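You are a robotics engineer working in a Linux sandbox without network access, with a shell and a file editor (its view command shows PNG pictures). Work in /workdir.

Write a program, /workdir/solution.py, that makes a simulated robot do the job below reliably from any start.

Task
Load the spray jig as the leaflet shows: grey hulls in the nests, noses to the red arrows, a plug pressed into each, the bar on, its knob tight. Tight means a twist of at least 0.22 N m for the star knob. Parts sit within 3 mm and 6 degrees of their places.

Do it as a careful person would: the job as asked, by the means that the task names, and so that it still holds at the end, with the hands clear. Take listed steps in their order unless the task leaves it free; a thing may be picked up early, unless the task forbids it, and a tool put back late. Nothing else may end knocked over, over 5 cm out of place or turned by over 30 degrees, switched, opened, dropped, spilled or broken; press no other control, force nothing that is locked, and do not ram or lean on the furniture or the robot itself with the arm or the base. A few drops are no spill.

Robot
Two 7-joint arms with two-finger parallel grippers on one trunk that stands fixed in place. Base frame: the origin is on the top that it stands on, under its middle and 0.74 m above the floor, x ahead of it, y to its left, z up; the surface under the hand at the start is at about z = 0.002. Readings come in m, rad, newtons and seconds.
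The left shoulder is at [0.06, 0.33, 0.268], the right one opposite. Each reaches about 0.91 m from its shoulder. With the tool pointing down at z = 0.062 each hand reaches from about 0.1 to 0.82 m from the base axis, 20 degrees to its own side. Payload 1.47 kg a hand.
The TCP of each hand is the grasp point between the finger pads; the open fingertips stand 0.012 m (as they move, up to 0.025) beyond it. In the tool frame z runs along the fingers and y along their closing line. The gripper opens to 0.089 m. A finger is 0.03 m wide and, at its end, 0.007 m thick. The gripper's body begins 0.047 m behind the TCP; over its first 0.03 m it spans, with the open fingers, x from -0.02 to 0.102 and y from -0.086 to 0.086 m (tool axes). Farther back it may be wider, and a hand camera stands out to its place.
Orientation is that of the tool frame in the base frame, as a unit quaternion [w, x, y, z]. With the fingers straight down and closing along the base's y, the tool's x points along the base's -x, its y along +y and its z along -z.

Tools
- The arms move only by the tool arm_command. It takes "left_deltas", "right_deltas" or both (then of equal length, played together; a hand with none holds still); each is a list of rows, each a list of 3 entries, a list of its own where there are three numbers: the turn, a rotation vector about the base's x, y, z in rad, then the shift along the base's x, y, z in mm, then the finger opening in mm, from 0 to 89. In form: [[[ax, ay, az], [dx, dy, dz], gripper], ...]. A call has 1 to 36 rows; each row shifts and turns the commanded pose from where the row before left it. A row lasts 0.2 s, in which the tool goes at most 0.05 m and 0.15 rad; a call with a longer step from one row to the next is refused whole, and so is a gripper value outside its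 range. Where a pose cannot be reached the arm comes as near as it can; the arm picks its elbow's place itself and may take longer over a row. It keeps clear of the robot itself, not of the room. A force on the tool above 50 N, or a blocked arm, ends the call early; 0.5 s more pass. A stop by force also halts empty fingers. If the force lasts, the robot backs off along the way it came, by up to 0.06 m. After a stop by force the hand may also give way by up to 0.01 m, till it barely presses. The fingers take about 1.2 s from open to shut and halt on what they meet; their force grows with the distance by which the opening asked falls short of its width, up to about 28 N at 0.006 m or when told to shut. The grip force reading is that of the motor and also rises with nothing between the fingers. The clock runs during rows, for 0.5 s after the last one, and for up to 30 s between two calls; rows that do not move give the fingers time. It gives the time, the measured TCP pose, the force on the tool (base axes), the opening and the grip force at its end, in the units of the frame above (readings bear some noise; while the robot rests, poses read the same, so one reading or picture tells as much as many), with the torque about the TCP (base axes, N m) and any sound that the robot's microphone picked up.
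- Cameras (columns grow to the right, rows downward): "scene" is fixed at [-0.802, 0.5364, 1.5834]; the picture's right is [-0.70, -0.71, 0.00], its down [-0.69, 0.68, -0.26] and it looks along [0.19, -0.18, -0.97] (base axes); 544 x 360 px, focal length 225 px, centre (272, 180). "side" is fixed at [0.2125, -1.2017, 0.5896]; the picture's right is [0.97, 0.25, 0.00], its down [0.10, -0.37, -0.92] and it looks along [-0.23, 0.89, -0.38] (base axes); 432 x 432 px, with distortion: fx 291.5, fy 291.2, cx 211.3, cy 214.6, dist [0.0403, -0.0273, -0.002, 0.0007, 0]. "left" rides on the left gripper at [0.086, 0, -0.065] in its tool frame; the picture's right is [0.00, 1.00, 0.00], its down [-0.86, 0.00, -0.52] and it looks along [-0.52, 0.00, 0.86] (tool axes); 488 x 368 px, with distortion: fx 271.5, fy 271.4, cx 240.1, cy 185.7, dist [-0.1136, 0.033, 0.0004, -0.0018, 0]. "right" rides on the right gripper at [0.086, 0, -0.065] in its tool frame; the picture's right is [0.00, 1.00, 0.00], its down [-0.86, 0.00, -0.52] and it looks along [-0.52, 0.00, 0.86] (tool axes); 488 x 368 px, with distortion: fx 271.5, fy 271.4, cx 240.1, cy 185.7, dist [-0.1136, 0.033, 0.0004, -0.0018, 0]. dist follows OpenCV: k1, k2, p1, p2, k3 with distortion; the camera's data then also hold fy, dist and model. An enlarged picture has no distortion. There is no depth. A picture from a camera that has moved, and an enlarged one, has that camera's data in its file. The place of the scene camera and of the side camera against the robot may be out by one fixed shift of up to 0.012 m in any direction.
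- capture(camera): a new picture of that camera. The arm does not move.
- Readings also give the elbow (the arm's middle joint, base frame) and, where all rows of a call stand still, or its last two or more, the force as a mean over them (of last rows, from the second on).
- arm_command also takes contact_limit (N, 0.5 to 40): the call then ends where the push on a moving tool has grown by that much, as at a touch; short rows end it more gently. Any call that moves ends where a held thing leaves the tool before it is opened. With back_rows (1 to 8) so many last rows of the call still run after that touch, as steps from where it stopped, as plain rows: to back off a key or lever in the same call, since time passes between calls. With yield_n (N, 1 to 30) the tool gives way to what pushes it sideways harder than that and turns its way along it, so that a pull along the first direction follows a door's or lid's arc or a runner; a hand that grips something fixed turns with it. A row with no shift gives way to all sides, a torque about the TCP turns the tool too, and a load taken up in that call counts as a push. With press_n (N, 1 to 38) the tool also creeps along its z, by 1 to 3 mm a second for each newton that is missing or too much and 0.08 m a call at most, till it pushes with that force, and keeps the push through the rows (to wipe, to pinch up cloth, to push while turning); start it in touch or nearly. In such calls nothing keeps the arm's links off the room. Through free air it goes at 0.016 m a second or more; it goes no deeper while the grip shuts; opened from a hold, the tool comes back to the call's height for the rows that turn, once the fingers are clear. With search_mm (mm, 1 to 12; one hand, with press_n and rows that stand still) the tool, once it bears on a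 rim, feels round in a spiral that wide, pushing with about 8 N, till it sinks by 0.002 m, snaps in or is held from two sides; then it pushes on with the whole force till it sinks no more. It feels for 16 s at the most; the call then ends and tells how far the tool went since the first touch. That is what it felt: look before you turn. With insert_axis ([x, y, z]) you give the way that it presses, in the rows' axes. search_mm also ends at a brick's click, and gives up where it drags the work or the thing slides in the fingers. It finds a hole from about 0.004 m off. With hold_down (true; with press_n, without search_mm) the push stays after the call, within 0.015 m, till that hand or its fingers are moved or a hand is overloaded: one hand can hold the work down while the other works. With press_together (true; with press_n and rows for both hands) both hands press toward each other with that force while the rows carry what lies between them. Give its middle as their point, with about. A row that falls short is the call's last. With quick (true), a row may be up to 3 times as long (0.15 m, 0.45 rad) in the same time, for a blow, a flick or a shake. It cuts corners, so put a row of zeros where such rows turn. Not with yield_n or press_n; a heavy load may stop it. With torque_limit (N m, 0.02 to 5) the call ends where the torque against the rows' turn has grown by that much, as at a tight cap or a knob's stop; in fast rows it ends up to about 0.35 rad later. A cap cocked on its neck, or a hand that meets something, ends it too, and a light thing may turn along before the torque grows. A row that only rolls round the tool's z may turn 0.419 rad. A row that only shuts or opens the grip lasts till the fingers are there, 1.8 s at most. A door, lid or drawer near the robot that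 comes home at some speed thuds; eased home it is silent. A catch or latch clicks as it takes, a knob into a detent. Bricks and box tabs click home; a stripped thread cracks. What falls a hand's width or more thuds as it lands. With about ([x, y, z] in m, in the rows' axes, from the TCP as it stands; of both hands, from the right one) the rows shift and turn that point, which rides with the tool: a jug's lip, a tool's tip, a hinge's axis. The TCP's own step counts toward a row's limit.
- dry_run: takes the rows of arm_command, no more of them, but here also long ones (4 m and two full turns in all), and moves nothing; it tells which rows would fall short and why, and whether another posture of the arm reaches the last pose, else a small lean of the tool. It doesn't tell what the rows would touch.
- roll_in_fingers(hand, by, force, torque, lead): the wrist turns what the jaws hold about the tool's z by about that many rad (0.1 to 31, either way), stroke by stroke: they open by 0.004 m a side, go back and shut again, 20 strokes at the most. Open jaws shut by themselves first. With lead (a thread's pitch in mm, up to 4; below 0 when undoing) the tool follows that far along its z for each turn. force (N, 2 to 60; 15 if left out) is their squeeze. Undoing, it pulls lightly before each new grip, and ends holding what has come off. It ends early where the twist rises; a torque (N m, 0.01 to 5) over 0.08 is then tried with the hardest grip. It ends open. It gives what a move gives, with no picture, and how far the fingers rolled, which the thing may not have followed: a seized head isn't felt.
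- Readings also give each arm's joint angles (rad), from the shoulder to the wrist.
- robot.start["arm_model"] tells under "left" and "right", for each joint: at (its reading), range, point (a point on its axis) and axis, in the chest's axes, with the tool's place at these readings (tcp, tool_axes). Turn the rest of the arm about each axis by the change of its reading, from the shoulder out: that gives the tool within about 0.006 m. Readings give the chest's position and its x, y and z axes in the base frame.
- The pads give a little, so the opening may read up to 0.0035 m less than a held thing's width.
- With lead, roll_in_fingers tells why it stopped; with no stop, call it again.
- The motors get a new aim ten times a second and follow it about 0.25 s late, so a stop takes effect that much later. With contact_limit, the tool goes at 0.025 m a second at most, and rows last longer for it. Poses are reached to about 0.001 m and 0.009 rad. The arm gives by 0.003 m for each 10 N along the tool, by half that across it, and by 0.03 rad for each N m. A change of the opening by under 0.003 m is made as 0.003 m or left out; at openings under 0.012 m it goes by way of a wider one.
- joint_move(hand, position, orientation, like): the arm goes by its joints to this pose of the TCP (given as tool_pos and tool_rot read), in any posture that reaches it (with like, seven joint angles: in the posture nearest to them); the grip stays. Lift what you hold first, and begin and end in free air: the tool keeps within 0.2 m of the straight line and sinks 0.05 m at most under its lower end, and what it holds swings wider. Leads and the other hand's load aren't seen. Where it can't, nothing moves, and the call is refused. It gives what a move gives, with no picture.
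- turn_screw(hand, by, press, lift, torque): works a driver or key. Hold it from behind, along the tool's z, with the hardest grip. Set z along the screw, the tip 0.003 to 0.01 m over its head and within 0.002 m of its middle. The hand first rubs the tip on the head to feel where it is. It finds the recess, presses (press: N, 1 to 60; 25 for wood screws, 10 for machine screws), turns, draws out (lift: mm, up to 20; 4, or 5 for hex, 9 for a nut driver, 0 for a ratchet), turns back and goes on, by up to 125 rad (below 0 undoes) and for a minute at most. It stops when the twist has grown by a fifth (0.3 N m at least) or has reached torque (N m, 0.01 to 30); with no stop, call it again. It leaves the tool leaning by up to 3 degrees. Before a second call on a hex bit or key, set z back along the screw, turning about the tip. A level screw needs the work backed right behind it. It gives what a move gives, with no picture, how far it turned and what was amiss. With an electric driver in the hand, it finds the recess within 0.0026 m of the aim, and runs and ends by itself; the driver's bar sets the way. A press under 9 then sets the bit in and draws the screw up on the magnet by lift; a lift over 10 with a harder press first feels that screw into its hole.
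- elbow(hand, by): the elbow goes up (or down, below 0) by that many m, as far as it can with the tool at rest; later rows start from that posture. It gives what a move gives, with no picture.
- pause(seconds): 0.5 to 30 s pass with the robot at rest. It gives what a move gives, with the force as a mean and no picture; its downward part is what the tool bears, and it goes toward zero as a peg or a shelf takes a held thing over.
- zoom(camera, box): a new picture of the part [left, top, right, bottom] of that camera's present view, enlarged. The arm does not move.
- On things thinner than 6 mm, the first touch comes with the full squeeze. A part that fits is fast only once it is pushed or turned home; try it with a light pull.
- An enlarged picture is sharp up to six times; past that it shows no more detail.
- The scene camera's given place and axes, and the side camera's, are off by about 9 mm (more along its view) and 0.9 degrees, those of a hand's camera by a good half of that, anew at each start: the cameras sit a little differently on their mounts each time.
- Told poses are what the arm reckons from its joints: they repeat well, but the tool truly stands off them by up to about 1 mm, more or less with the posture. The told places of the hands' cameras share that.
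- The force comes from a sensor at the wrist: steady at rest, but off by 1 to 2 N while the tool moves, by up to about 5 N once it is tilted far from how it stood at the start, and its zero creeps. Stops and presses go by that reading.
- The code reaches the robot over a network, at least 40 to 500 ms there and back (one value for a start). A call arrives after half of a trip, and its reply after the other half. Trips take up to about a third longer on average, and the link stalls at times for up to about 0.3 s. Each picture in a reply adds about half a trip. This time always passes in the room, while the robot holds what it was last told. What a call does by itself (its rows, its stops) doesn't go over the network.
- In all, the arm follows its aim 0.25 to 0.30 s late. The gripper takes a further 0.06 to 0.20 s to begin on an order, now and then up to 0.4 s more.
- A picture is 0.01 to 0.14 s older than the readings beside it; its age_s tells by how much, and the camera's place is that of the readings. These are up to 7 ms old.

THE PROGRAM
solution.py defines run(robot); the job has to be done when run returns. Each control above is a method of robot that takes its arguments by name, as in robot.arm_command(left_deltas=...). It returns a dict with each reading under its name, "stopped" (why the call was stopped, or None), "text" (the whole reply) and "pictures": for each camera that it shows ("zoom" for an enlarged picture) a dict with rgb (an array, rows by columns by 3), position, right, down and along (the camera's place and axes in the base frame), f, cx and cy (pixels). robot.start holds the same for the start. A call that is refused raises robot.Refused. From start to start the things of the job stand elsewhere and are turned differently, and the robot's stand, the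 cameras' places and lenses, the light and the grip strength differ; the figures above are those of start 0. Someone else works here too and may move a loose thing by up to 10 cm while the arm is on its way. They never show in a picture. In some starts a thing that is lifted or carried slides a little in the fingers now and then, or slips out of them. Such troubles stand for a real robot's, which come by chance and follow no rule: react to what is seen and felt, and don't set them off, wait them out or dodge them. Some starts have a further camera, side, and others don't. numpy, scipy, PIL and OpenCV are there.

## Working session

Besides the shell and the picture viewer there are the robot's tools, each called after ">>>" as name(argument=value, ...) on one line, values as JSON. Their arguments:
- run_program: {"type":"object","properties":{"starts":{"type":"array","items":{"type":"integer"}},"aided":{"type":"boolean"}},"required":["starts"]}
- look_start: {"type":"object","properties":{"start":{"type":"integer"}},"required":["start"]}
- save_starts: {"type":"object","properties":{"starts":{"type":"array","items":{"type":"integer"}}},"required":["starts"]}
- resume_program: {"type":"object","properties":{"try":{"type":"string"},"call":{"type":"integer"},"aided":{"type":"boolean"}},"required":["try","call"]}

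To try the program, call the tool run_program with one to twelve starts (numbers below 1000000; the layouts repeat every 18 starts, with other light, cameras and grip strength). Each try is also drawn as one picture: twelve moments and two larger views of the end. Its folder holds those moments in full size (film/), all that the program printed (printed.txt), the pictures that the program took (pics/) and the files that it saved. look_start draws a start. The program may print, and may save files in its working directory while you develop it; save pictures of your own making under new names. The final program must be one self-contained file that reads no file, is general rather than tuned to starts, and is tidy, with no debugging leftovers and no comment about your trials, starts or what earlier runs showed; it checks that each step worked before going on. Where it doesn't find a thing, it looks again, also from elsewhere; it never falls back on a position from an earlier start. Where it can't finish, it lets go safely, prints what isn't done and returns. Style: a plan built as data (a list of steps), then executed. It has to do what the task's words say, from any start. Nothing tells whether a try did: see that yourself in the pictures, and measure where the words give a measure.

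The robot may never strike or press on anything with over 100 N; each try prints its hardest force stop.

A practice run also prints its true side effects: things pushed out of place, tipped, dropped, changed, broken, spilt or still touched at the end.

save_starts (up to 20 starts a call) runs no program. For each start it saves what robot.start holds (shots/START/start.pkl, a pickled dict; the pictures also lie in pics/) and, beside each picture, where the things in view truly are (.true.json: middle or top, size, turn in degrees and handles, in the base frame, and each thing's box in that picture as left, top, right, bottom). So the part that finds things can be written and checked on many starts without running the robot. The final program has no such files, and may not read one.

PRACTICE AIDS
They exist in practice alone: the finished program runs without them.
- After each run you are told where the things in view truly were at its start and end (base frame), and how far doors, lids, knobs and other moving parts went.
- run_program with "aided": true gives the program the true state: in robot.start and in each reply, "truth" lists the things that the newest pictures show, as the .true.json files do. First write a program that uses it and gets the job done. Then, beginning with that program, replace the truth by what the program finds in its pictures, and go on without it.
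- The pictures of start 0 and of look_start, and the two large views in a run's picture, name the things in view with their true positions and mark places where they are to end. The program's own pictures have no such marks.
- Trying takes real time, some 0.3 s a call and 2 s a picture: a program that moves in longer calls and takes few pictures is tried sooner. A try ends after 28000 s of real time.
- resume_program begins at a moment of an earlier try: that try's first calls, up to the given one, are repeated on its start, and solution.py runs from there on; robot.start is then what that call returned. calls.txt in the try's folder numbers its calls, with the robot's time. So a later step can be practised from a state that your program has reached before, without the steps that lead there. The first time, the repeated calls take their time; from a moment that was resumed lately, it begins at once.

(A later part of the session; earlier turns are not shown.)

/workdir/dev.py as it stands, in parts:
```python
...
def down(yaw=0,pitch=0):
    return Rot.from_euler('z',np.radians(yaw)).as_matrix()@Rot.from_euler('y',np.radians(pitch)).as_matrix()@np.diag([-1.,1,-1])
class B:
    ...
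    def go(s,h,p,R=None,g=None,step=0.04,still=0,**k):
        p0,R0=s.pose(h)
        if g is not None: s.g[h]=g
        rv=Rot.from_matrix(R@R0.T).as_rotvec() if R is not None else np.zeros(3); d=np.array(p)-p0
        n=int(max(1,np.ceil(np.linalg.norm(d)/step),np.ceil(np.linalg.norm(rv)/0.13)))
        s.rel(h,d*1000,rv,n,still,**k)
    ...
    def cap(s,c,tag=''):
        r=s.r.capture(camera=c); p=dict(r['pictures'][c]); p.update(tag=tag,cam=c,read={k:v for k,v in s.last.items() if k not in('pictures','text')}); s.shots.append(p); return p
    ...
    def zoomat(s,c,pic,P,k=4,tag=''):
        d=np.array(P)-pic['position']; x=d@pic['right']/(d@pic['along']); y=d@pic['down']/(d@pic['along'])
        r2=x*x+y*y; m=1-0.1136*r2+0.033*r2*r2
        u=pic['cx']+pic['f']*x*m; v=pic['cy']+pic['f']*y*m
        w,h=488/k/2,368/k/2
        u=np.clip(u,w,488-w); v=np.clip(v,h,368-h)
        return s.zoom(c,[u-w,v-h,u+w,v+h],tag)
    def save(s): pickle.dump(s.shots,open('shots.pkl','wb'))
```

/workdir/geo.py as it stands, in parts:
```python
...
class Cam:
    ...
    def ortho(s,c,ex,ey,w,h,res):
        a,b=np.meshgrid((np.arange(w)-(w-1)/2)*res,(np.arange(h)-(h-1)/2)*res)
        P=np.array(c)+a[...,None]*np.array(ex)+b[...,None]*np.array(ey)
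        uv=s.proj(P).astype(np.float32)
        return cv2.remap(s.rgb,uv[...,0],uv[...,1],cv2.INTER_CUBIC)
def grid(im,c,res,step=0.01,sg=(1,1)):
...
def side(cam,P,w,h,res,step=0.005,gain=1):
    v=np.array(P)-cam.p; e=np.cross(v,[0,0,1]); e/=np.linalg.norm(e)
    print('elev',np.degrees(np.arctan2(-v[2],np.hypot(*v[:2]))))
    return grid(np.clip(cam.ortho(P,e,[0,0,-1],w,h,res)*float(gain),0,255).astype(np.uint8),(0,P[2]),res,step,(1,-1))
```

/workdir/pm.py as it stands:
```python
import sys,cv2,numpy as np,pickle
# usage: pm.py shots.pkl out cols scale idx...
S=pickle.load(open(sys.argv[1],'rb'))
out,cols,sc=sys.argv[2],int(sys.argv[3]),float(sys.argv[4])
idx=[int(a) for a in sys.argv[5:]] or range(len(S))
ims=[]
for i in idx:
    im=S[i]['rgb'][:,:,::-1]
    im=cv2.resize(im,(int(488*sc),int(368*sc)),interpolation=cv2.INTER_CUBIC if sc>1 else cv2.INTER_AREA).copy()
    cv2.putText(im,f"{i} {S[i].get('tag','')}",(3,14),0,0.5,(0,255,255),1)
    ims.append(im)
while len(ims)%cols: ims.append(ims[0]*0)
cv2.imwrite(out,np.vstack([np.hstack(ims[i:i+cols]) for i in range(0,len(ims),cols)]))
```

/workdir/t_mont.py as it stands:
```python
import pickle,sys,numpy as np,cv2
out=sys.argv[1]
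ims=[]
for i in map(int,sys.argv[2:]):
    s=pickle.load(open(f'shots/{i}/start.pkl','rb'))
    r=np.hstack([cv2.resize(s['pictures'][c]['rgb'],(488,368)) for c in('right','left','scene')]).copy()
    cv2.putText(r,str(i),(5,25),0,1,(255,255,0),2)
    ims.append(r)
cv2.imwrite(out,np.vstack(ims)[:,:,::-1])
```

```bash
cd /workdir; python3 pm.py runs/008_start1/shots.pkl a.png 2 1.3; cat runs/008_start1/printed.txt | cut -c1-520
```

```text
right [0.022, -0.182] 0:3 (3: body;  0.093 m and 0.0 rad; no clear posture reaches the last pose from here; it does with the tool turned by [-0.262, 0.0, 0.0] rad about the base axes) | -60:3 (3: joint 2, 4 at its end ;  0.049 m and 0.0 rad; ALT) | -120:3 (3: joint 2, 4 at its end ;  0.047 m and 0.0 rad; ALT) | -180:3 (3: body;  0.096 m and 0.0 rad; no clear posture reaches the last pose from here; it does with the tool turned by [-0.192, -0.192, 0.0] rad about the base axes) | -240:2, 3 (2: body;  0.025 m and 0.0 
right [0.108, -0.02] 0:3 (3: body;  0.045 m and 0.0 rad; no clear posture reaches the last pose from here; it does with the tool turned by [-0.192, 0.192, 0.0] rad about the base axes) | -60:OK | -120:OK | -180:OK | -240:OK | -300:OK
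right [0.125, 0.032] 0:OK | -60:OK | -120:OK | -180:OK | -240:OK | -300:OK
right [0.141, 0.087] 0:OK | -60:OK | -120:OK | -180:OK | -240:OK | -300:OK
right [0.179, -0.23] 0:3 (3: joint 2, 4 at its end ;  0.04 m and 0.0 rad; ALT) | -60:3 (3: joint 2, 4 at its end ;  0.04 m and 0.0 rad; no clear posture reaches the last pose from here; it does with the tool turned by [-0.122, 0.227, 0.0] rad about the base axes) | -120:3 (3: joint 2, 4 at its end ;  0.04 m and 0.0 rad; ALT) | -180:3 (3: joint 2, 4 at its end ;  0.04 m and 0.0 rad; ALT) | -240:3 (3: joint 2, 4 at its end ;  0.04 m and 0.0 rad; no clear posture reaches the last pose from here; it does with the tool 
right [0.164, -0.175] 0:OK | -60:OK | -120:OK | -180:OK | -240:OK | -300:3 (3: body;  0.057 m and 0.0 rad; ALT)
right [0.08, -0.12] 0:OK | -60:OK | -120:OK | -180:OK | -240:OK | -300:3 (3: body;  0.078 m and 0.0 rad; ALT)
right [0.0, -0.12] 0:OK | -60:OK | -120:OK | -180:OK | -240:OK | -300:3 (3: body;  0.085 m and 0.0 rad; no clear posture reaches the last pose from here; it does with the tool turned by [-0.14, -0.227, 0.0] rad about the base axes)
left [0.022, -0.182] 0:2, 3 (2: the arm would meet the other arm;  0.086 m and 0.0 rad; no clear posture reaches the last pose from here; it does with the tool turned by [-0.262, 0.0, 0.0] rad about the base axes) | 60:2, 3 (2: the arm would meet the other arm;  0.114 m and 0.0 rad; no clear posture reaches the last pose from here; it does with the tool turned by [-0.454, 0.262, 0.0] rad about the base axes) | 120:2, 3 (2: the arm would meet the other arm;  0.074 m and 0.0 rad; no clear posture reaches the last pos
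left [0.108, -0.02] 0:3 (3: body;  0.048 m and 0.0 rad; no clear posture reaches the last pose from here; it does with the tool turned by [-0.192, 0.192, 0.0] rad about the base axes) | 60:OK | 120:OK | 180:OK | 240:OK | 300:OK
left [0.125, 0.032] 0:OK | 60:OK | 120:OK | 180:OK | 240:OK | 300:OK
left [0.141, 0.087] 0:OK | 60:OK | 120:OK | 180:OK | 240:OK | 300:OK
left [0.179, -0.23] 0:2, 3 (2: the arm would meet the other arm;  0.046 m and 0.0 rad; ALT) | 60:3 (3: the arm would meet the other arm;  0.113 m and 0.0 rad; no clear posture reaches the last pose from here; it does with the tool turned by [-0.227, 0.122, 0.0] rad about the base axes) | 120:3 (3: body;  0.004 m and 0.0 rad; no clear posture reaches the last pose from here; it does with the tool turned by [-0.227, -0.14, 0.0] rad about the base axes) | 180:OK | 240:OK | 300:3 (3: the arm would meet the other arm;  
left [0.164, -0.175] 0:OK | 60:2 (2: the arm would meet the other arm;  0.033 m and 0.0 rad; ALT) | 120:OK | 180:OK | 240:OK | 300:OK
left [0.08, -0.12] 0:OK | 60:2 (2: the arm would meet the other arm;  0.029 m and 0.0 rad; ALT) | 120:OK | 180:OK | 240:OK | 300:3 (3: body;  0.028 m and 0.0 rad; ALT)
left [0.0, -0.12] 0:OK | 60:OK | 120:2 (2: the arm would meet the other arm;  0.036 m and 0.0 rad; ALT) | 180:OK | 240:OK | 300:2, 3 (2: body;  0.061 m and 0.0 rad; ALT)
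```

View /workdir/a.png

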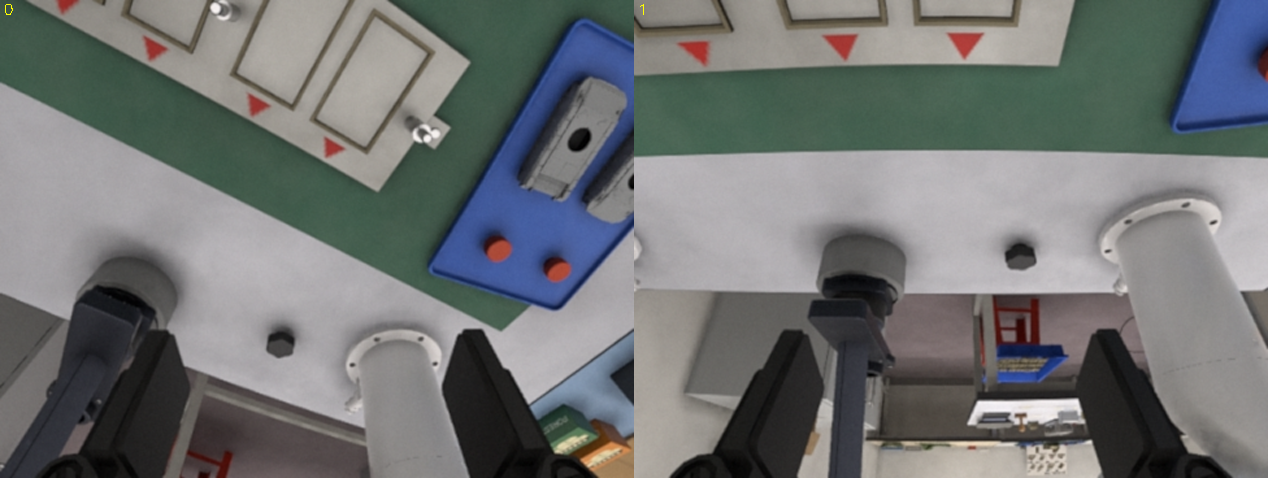

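```bash
cd /workdir; cat > solution.py <<'E'
exec(open('/workdir/dev.py').read())
def run(robot):
    b=B(robot); h='right'
    b.go('left',[0.3,0.45,0.3],down())
    b.go(h,[0.33,-0.1,0.25],down(-90))
    def orbit(P,tag,k,dist,views):
        for yaw,tilt in views:
            R=down(yaw,31-tilt); ax=R@np.array([-0.5166,0,0.8562])
            p=np.array(P)-dist*ax-R@np.array([0.086,0,-0.065])
            b.go(h,p,R,still=3); pic=b.cap(h,tag); b.shots.pop(); b.zoomat(h,pic,P,k,tag)
    try:
        orbit([0.468,-0.318,0.02],'hull',1.8,0.2,[(-84,0),(-84,50),(-174,50),(-174,0),(-264,45),(-174,20)])
        orbit([0.349,-0.335,0.015],'plug',6,0.2,[(-174,0),(-174,62),(-130,30)])
        b.go(h,[0.3,-0.15,0.2],down(-150))
        orbit([0.158,-0.115,0.012],'knob',5,0.2,[(-150,0),(-150,65),(-203,65),(-203,30)])
        b.go(h,[0.3,0,0.2],down(-150))
        orbit([0.438,0.065,0.014],'bar',5,0.2,[(-90,0),(-90,35)])
        orbit([0.4203,-0.103,0.014],'bar',5,0.2,[(-90,0),(-90,35)])
        orbit([0.55,-0.15,0.1],'leaf',1.0,0.3,[(-270,45),(-300,45)])
    finally:
        b.save()
E
```

```text
(no output)
```

>>> run_program(starts=[0])

```text
start 0: the program ran to its end; ended at 81 s after 61 calls; force stops 0; side effects: none; picture: runs/009_start0/film.png
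truly, at the start (base frame, m): primed hull middle [0.313, 0.486, 0.017], turned -70.0 degrees; primed hull middle [0.338, 0.408, 0.017], turned -75.0 degrees; primed hull middle [0.456, -0.237, 0.017], turned 100.0 degrees; primed hull middle [0.468, -0.318, 0.017], turned -84.0 degrees; clamp bar middle [0.438, 0.065, 0.008], turned -96.0 degrees; masking plug middle [0.224, 0.372, 0.015], turned -72.0 degrees; masking plug middle [0.338, -0.254, 0.015], turned -82.0 degrees; masking plug middle [0.349, -0.335, 0.015], turned -82.0 degrees; star knob middle [0.158, -0.115, 0.011], turned 157.0 degrees; blue kitting tray middle [0.283, 0.434, 0.007], turned -72.0 degrees; leaflet middle [0.599, 0.06, 0.133], turned -91.0 degrees
truly, at the end (base frame, m): primed hull middle [0.313, 0.486, 0.017], turned -70.0 degrees; primed hull middle [0.338, 0.408, 0.017], turned -75.0 degrees; primed hull middle [0.456, -0.237, 0.017], turned 100.0 degrees; primed hull middle [0.468, -0.318, 0.017], turned -84.0 degrees; clamp bar middle [0.438, 0.065, 0.008], turned -96.0 degrees; masking plug middle [0.199, 0.45, 0.015], turned -72.0 degrees; masking plug middle [0.224, 0.372, 0.015], turned -72.0 degrees; masking plug middle [0.338, -0.254, 0.015], turned -82.0 degrees; masking plug middle [0.349, -0.335, 0.015], turned -82.0 degrees; star knob middle [0.158, -0.115, 0.011], turned 157.0 degrees; blue kitting tray middle [0.418, -0.284, 0.007], turned -82.0 degrees; blue kitting tray middle [0.283, 0.434, 0.007], turned -72.0 degrees; leaflet middle [0.599, 0.06, 0.133], turned -91.0 degrees
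```

```bash
cd /workdir; cat > t_or.py <<'E'
from geo import *
S=pickle.load(open('runs/009_start0/shots.pkl','rb')); d=np.load('d0.npy'); d[6]=-0.5
a=np.radians(186); ex=np.array([np.cos(a),np.sin(a),0]); ey=np.array([-ex[1],ex[0],0])
H=np.array([0.468,-0.318,0.0275])+0.004*ex+0.0008*ey
r=0.00018
ims=[grid(Cam(S[i],d).ortho(H-0.004*ex,ex,-ey,700,350,r),(-0.004,0),r,0.01,(1,-1)) for i in (0,3,1,4,2)]
ims.append(grid(Cam(S[4],d).ortho(H-0.004*ex+0.0248*ey-[0,0,0.01],ex,[0,0,-1],700,350,r),(-0.004,0.0115),r,0.01,(1,-1)))
cv2.imwrite('a.png',np.vstack([np.hstack(ims[i:i+2]) for i in (0,2,4)])[:,:,::-1])
r=0.00012
k=[0.158,-0.115,0.021]
a=np.radians(157); ex=np.array([np.cos(a),np.sin(a),0]); ey=np.array([-ex[1],ex[0],0])
A=[grid(Cam(S[9],d).ortho(k,ex,-ey,400,400,r),(0,0),r,0.005,(1,-1)),side(Cam(S[10],d),[0.158,-0.115,0.012],400,400,r,gain=1.5),side(Cam(S[11],d),[0.158,-0.115,0.012],400,400,r,gain=1.5),side(Cam(S[7],d),[0.349,-0.335,0.015],400,400,r)]
a=np.radians(-96); ex=np.array([np.cos(a),np.sin(a),0]); ey=np.array([-ex[1],ex[0],0]); c=np.array([0.438,0.065,0.014])
B=[grid(Cam(S[i],d).ortho(c+o*ex,ex,-ey,400,400,r),(o,0),r,0.005,(1,-1)) for i,o in((13,0),(14,0),(15,0.169))]+[grid(Cam(S[6],d).ortho([0.349,-0.335,0.024],ex,-ey,400,400,r),(0,0),r,0.005,(1,-1))]
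cv2.imwrite('b.png',np.vstack([np.hstack(A),np.hstack(B)])[:,:,::-1])
E
python3 t_or.py
```

```text
elev 25.74045470401765
elev 25.65610145873809
elev 28.71629444595207
```

View /workdir/a.png

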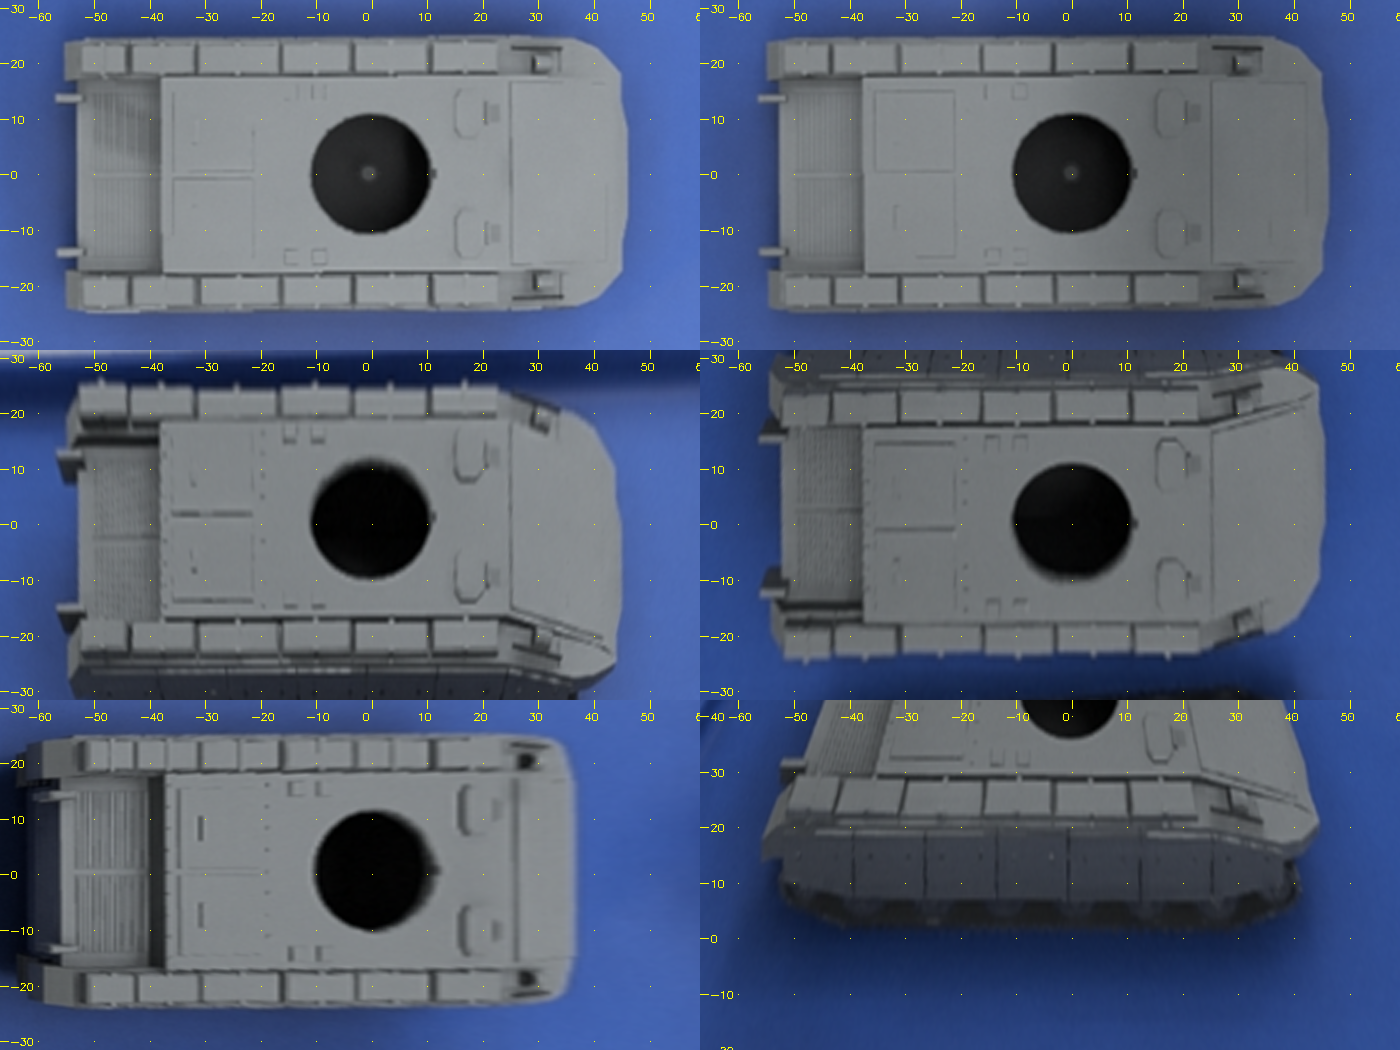

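View /workdir/b.png

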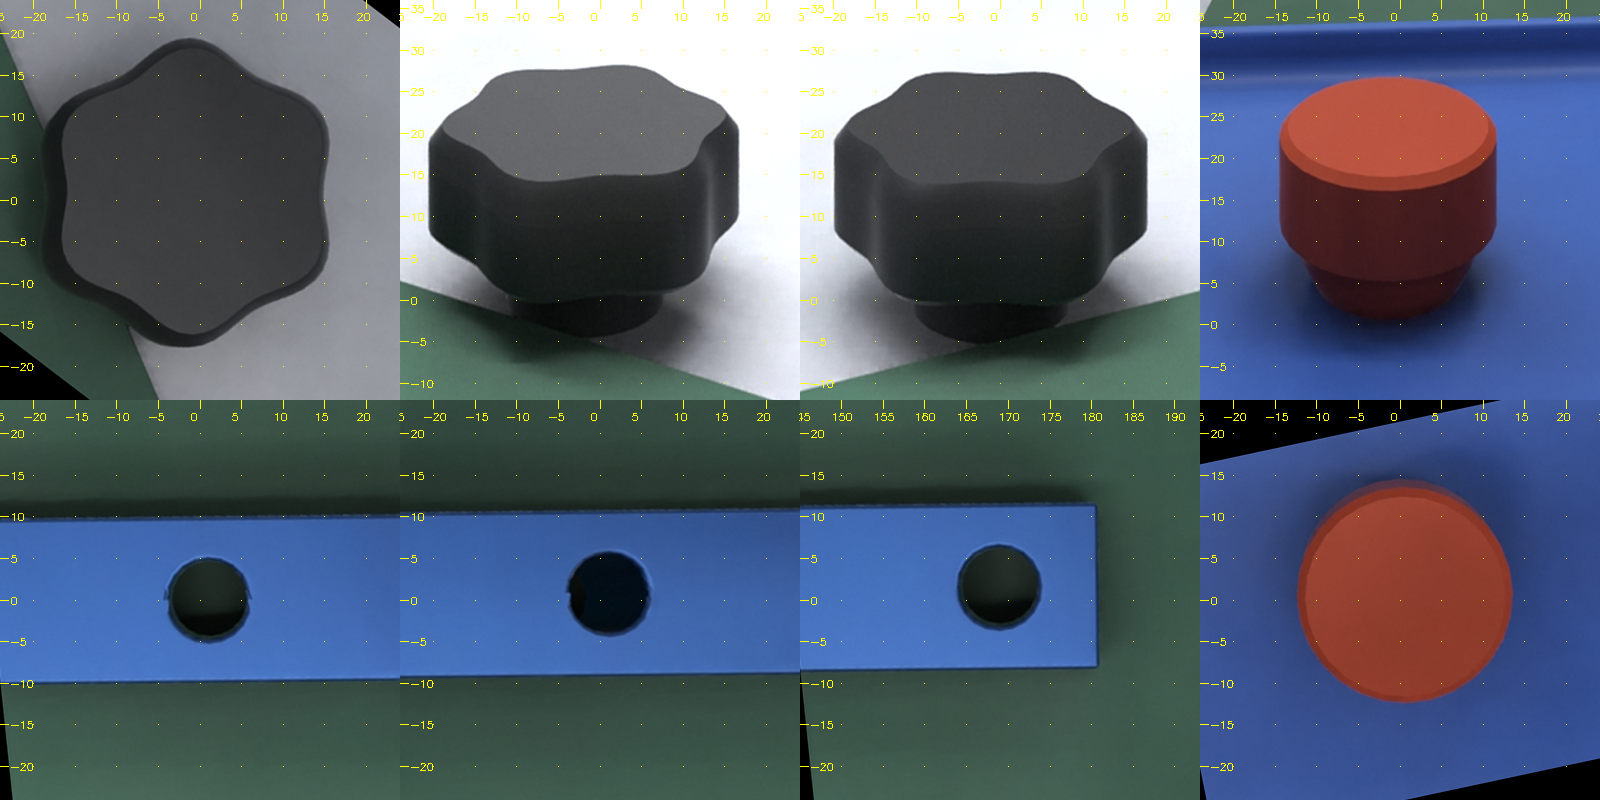

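```bash
cd /workdir; cat > t_or.py <<'E'
from geo import *
S=pickle.load(open('runs/009_start0/shots.pkl','rb')); d=np.load('d0.npy'); d[6]=-0.5
r=0.0005
ims=[grid(Cam(S[i],d).ortho([0.59,-0.15,0.13],[1,0,0],[0,0,-1],520,600,r),(0.59,0.13),r,0.02,(1,-1)) for i in (17,18)]
cv2.imwrite('a.png',np.hstack(ims)[:,:,::-1])
E
python3 t_or.py; python3 t_mont.py m2.png 7 9 13 15 17; python3 -c "
import cv2; im=cv2.imread('m2.png'); cv2.imwrite('m2.png',cv2.resize(im,None,fx=0.75,fy=0.75,interpolation=cv2.INTER_AREA))"
```

```text
(no output)
```

View /workdir/a.png

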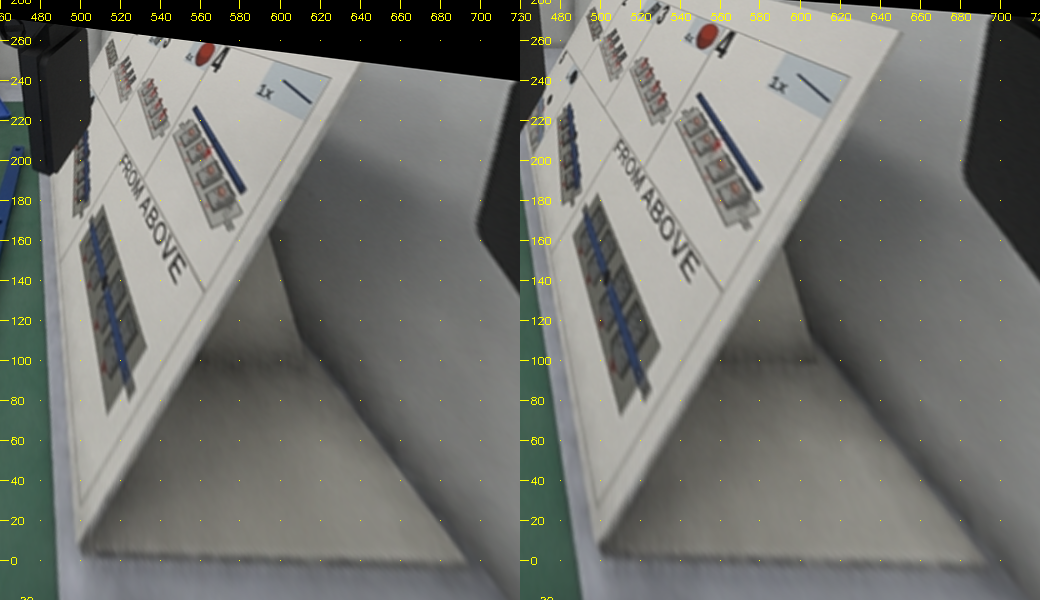

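View /workdir/m2.png

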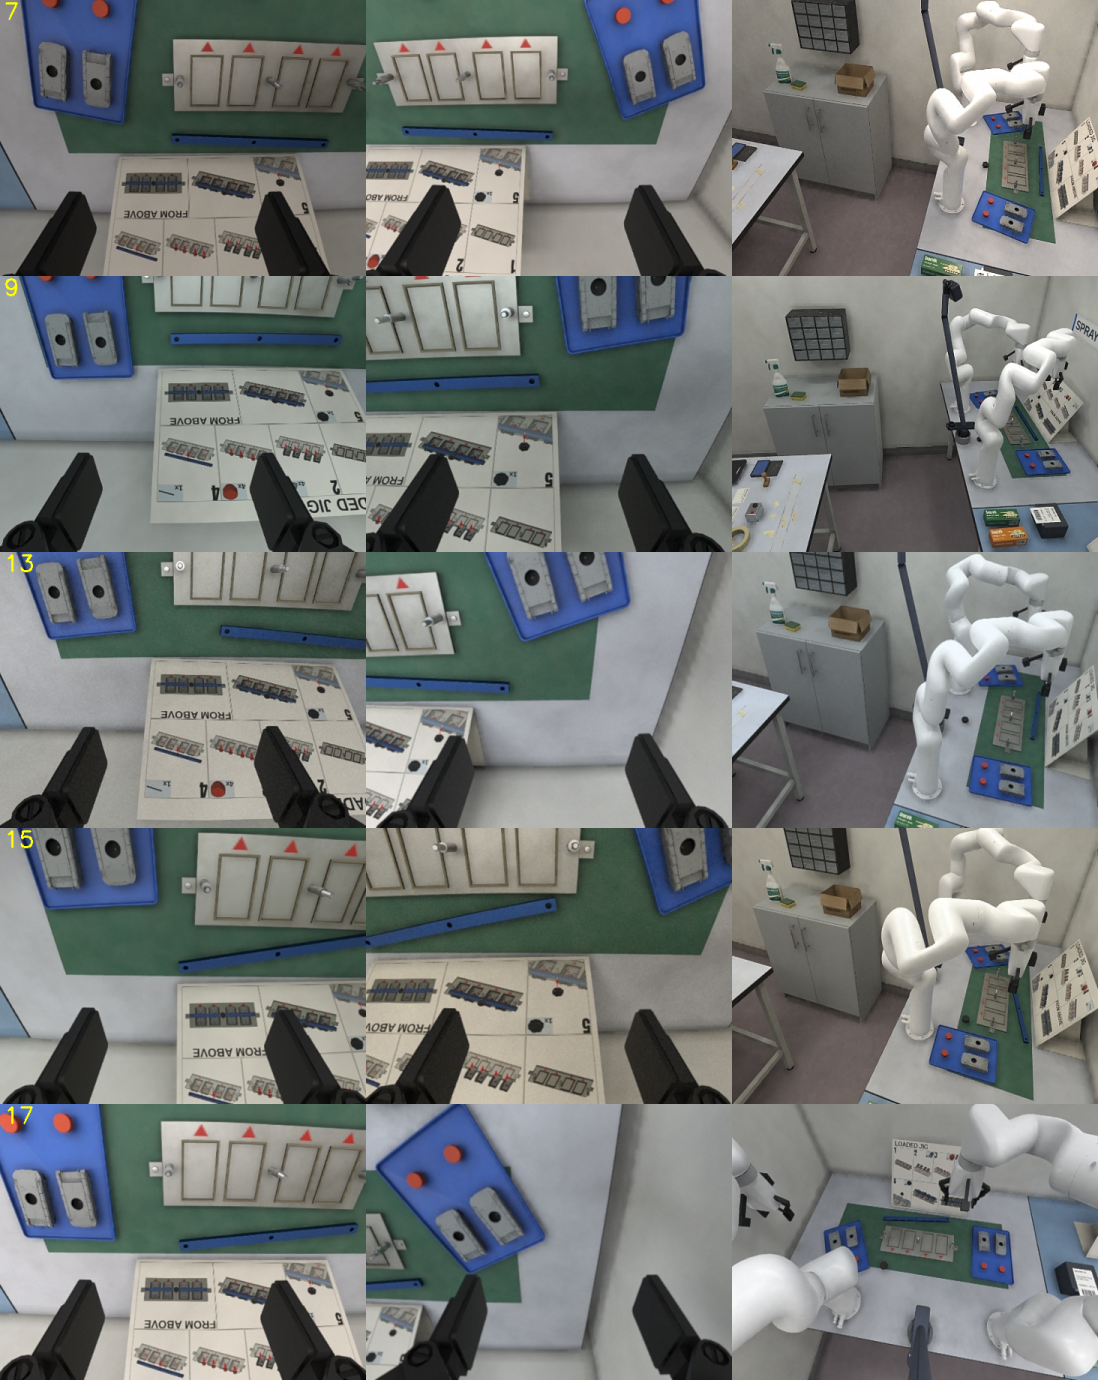

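```bash
cd /workdir; cat > t_j.py <<'E'
from geo import *
import json
for i in range(18):
    s=pickle.load(open(f'shots/{i}/start.pkl','rb')); T=json.load(open(f'shots/{i}/pics/000_right.true.json'))['things']
    L=[t for t in T if t['name']=='leaflet'][0]; out=[]
    for h in('left','right'):
        c=Cam(s['pictures'][h],np.r_[np.zeros(6),-.5]); o=c.ortho([0.35,0.05,0.01],[0,1,0],[1,0,0],1100,500,0.001).astype(float)
        n,lab,st,ce=cv2.connectedComponentsWithStats(((o[...,0]>1.4*o[...,1])&(o[...,0]>1.3*o[...,2])&(o[...,0]>40)).astype(np.uint8))
        P=np.array([[0.35+(ce[k,1]-249.5)*.001,0.05+(ce[k,0]-549.5)*.001] for k in range(1,n) if 110<st[k,4]<300])
        P=np.array([p for p in P if p[0]<0.45])
        if len(P)>=3:
            P=P[np.argsort(P[:,1])]; g=np.diff(P[:,1]); k=np.argmax(g); m=(P[k]+P[k+1])/2; e=P[-1]-P[0]
            out.append(f"{h} jig {m[0]+0.053:.3f},{m[1]:.3f} yaw {np.degrees(np.arctan2(-e[0],e[1])):.1f} gaps {(g*1000).round()} leaf-jig {L['centre'][0]-0.099-m[0]-0.053:.3f},{L['centre'][1]-m[1]:.3f}")
    im=s['pictures']['right']['rgb'].astype(float); im2=s['pictures']['left']['rgb'].astype(float)
    nz=[np.median(abs(cv2.Laplacian(x[...,1],-1)))/3 for x in(im,im2)]
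    print(i,out[:1],'p90',np.percentile(im.reshape(-1,3),90,0),np.percentile(im2.reshape(-1,3),90,0),np.round(nz,1))
E
python3 t_j.py
```

```text
0 ['left jig 0.314,0.060 yaw 0.1 gaps [93. 75.] leaf-jig 0.186,0.000'] p90 [197. 198. 195.] [174. 168. 161.] [0.7 1.7]
1 ['right jig 0.323,0.012 yaw 0.3 gaps [74. 92. 74.] leaf-jig 0.176,-0.002'] p90 [173. 165. 161.] [195. 187. 176.] [1. 1.]
2 ['left jig 0.364,-0.036 yaw -0.0 gaps [75. 94. 75.] leaf-jig 0.184,0.036'] p90 [202. 195. 180.] [179. 170. 158.] [1.7 2. ]
3 [] p90 [201. 197. 195.] [209. 202. 199.] [0.7 1.7]
4 ['left jig 0.308,0.229 yaw 4.3 gaps [ 73.  91.  73. 206.] leaf-jig 0.194,-0.264'] p90 [224. 232. 230.] [209. 201. 189.] [1.  1.3]
5 ['left jig 0.362,-0.043 yaw 0.3 gaps [72. 90. 72.] leaf-jig 0.180,-0.077'] p90 [182. 182. 180.] [179. 173. 161.] [1.7 1.3]
6 ['left jig 0.376,-0.046 yaw 0.5 gaps [74. 92. 74.] leaf-jig 0.163,-0.003'] p90 [197. 198. 199.] [183. 175. 169.] [1.3 1.7]
7 ['left jig 0.322,0.258 yaw 9.1 gaps [ 75.  93.  75. 256.] leaf-jig 0.217,-0.348'] p90 [153. 146. 138.] [199. 191. 181.] [0.7 0.7]
8 ['left jig 0.373,0.012 yaw 0.4 gaps [90. 72.] leaf-jig 0.167,-0.021'] p90 [135. 133. 125.] [214. 214. 200.] [2. 1.]
9 [] p90 [165. 171. 166.] [163. 167. 159.] [0.7 1. ]
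10 ['right jig 0.364,-0.037 yaw -0.5 gaps [73. 91. 73.] leaf-jig 0.179,-0.004'] p90 [197. 186. 184.] [176. 172. 163.] [1.  1.3]
11 ['left jig 0.367,0.013 yaw -0.4 gaps [90. 72.] leaf-jig 0.182,-0.003'] p90 [173. 171. 165.] [195. 182. 163.] [2.  1.7]
12 ['left jig 0.372,-0.037 yaw 0.1 gaps [73. 90. 72.] leaf-jig 0.166,-0.020'] p90 [191. 186. 185.] [193. 188. 179.] [1.3 1.3]
13 [] p90 [179. 177. 170.] [178. 179. 178.] [2. 1.]
14 ['left jig 0.367,-0.044 yaw 0.3 gaps [75. 93. 74.] leaf-jig 0.182,0.004'] p90 [196. 195. 196.] [205. 205. 201.] [1.7 1.7]
15 ['right jig 0.358,-0.031 yaw -0.3 gaps [75. 94.] leaf-jig 0.187,-0.005'] p90 [181. 182. 176.] [185. 177. 159.] [0.7 1.7]
16 ['left jig 0.359,-0.035 yaw 0.4 gaps [75. 94. 76.] leaf-jig 0.179,0.025'] p90 [184. 182. 175.] [187. 191. 185.] [1. 1.]
17 ['right jig 0.360,0.062 yaw -0.4 gaps [74. 93. 74.] leaf-jig 0.189,-0.034'] p90 [211. 206. 200.] [161. 163. 168.] [1.  0.7]
```

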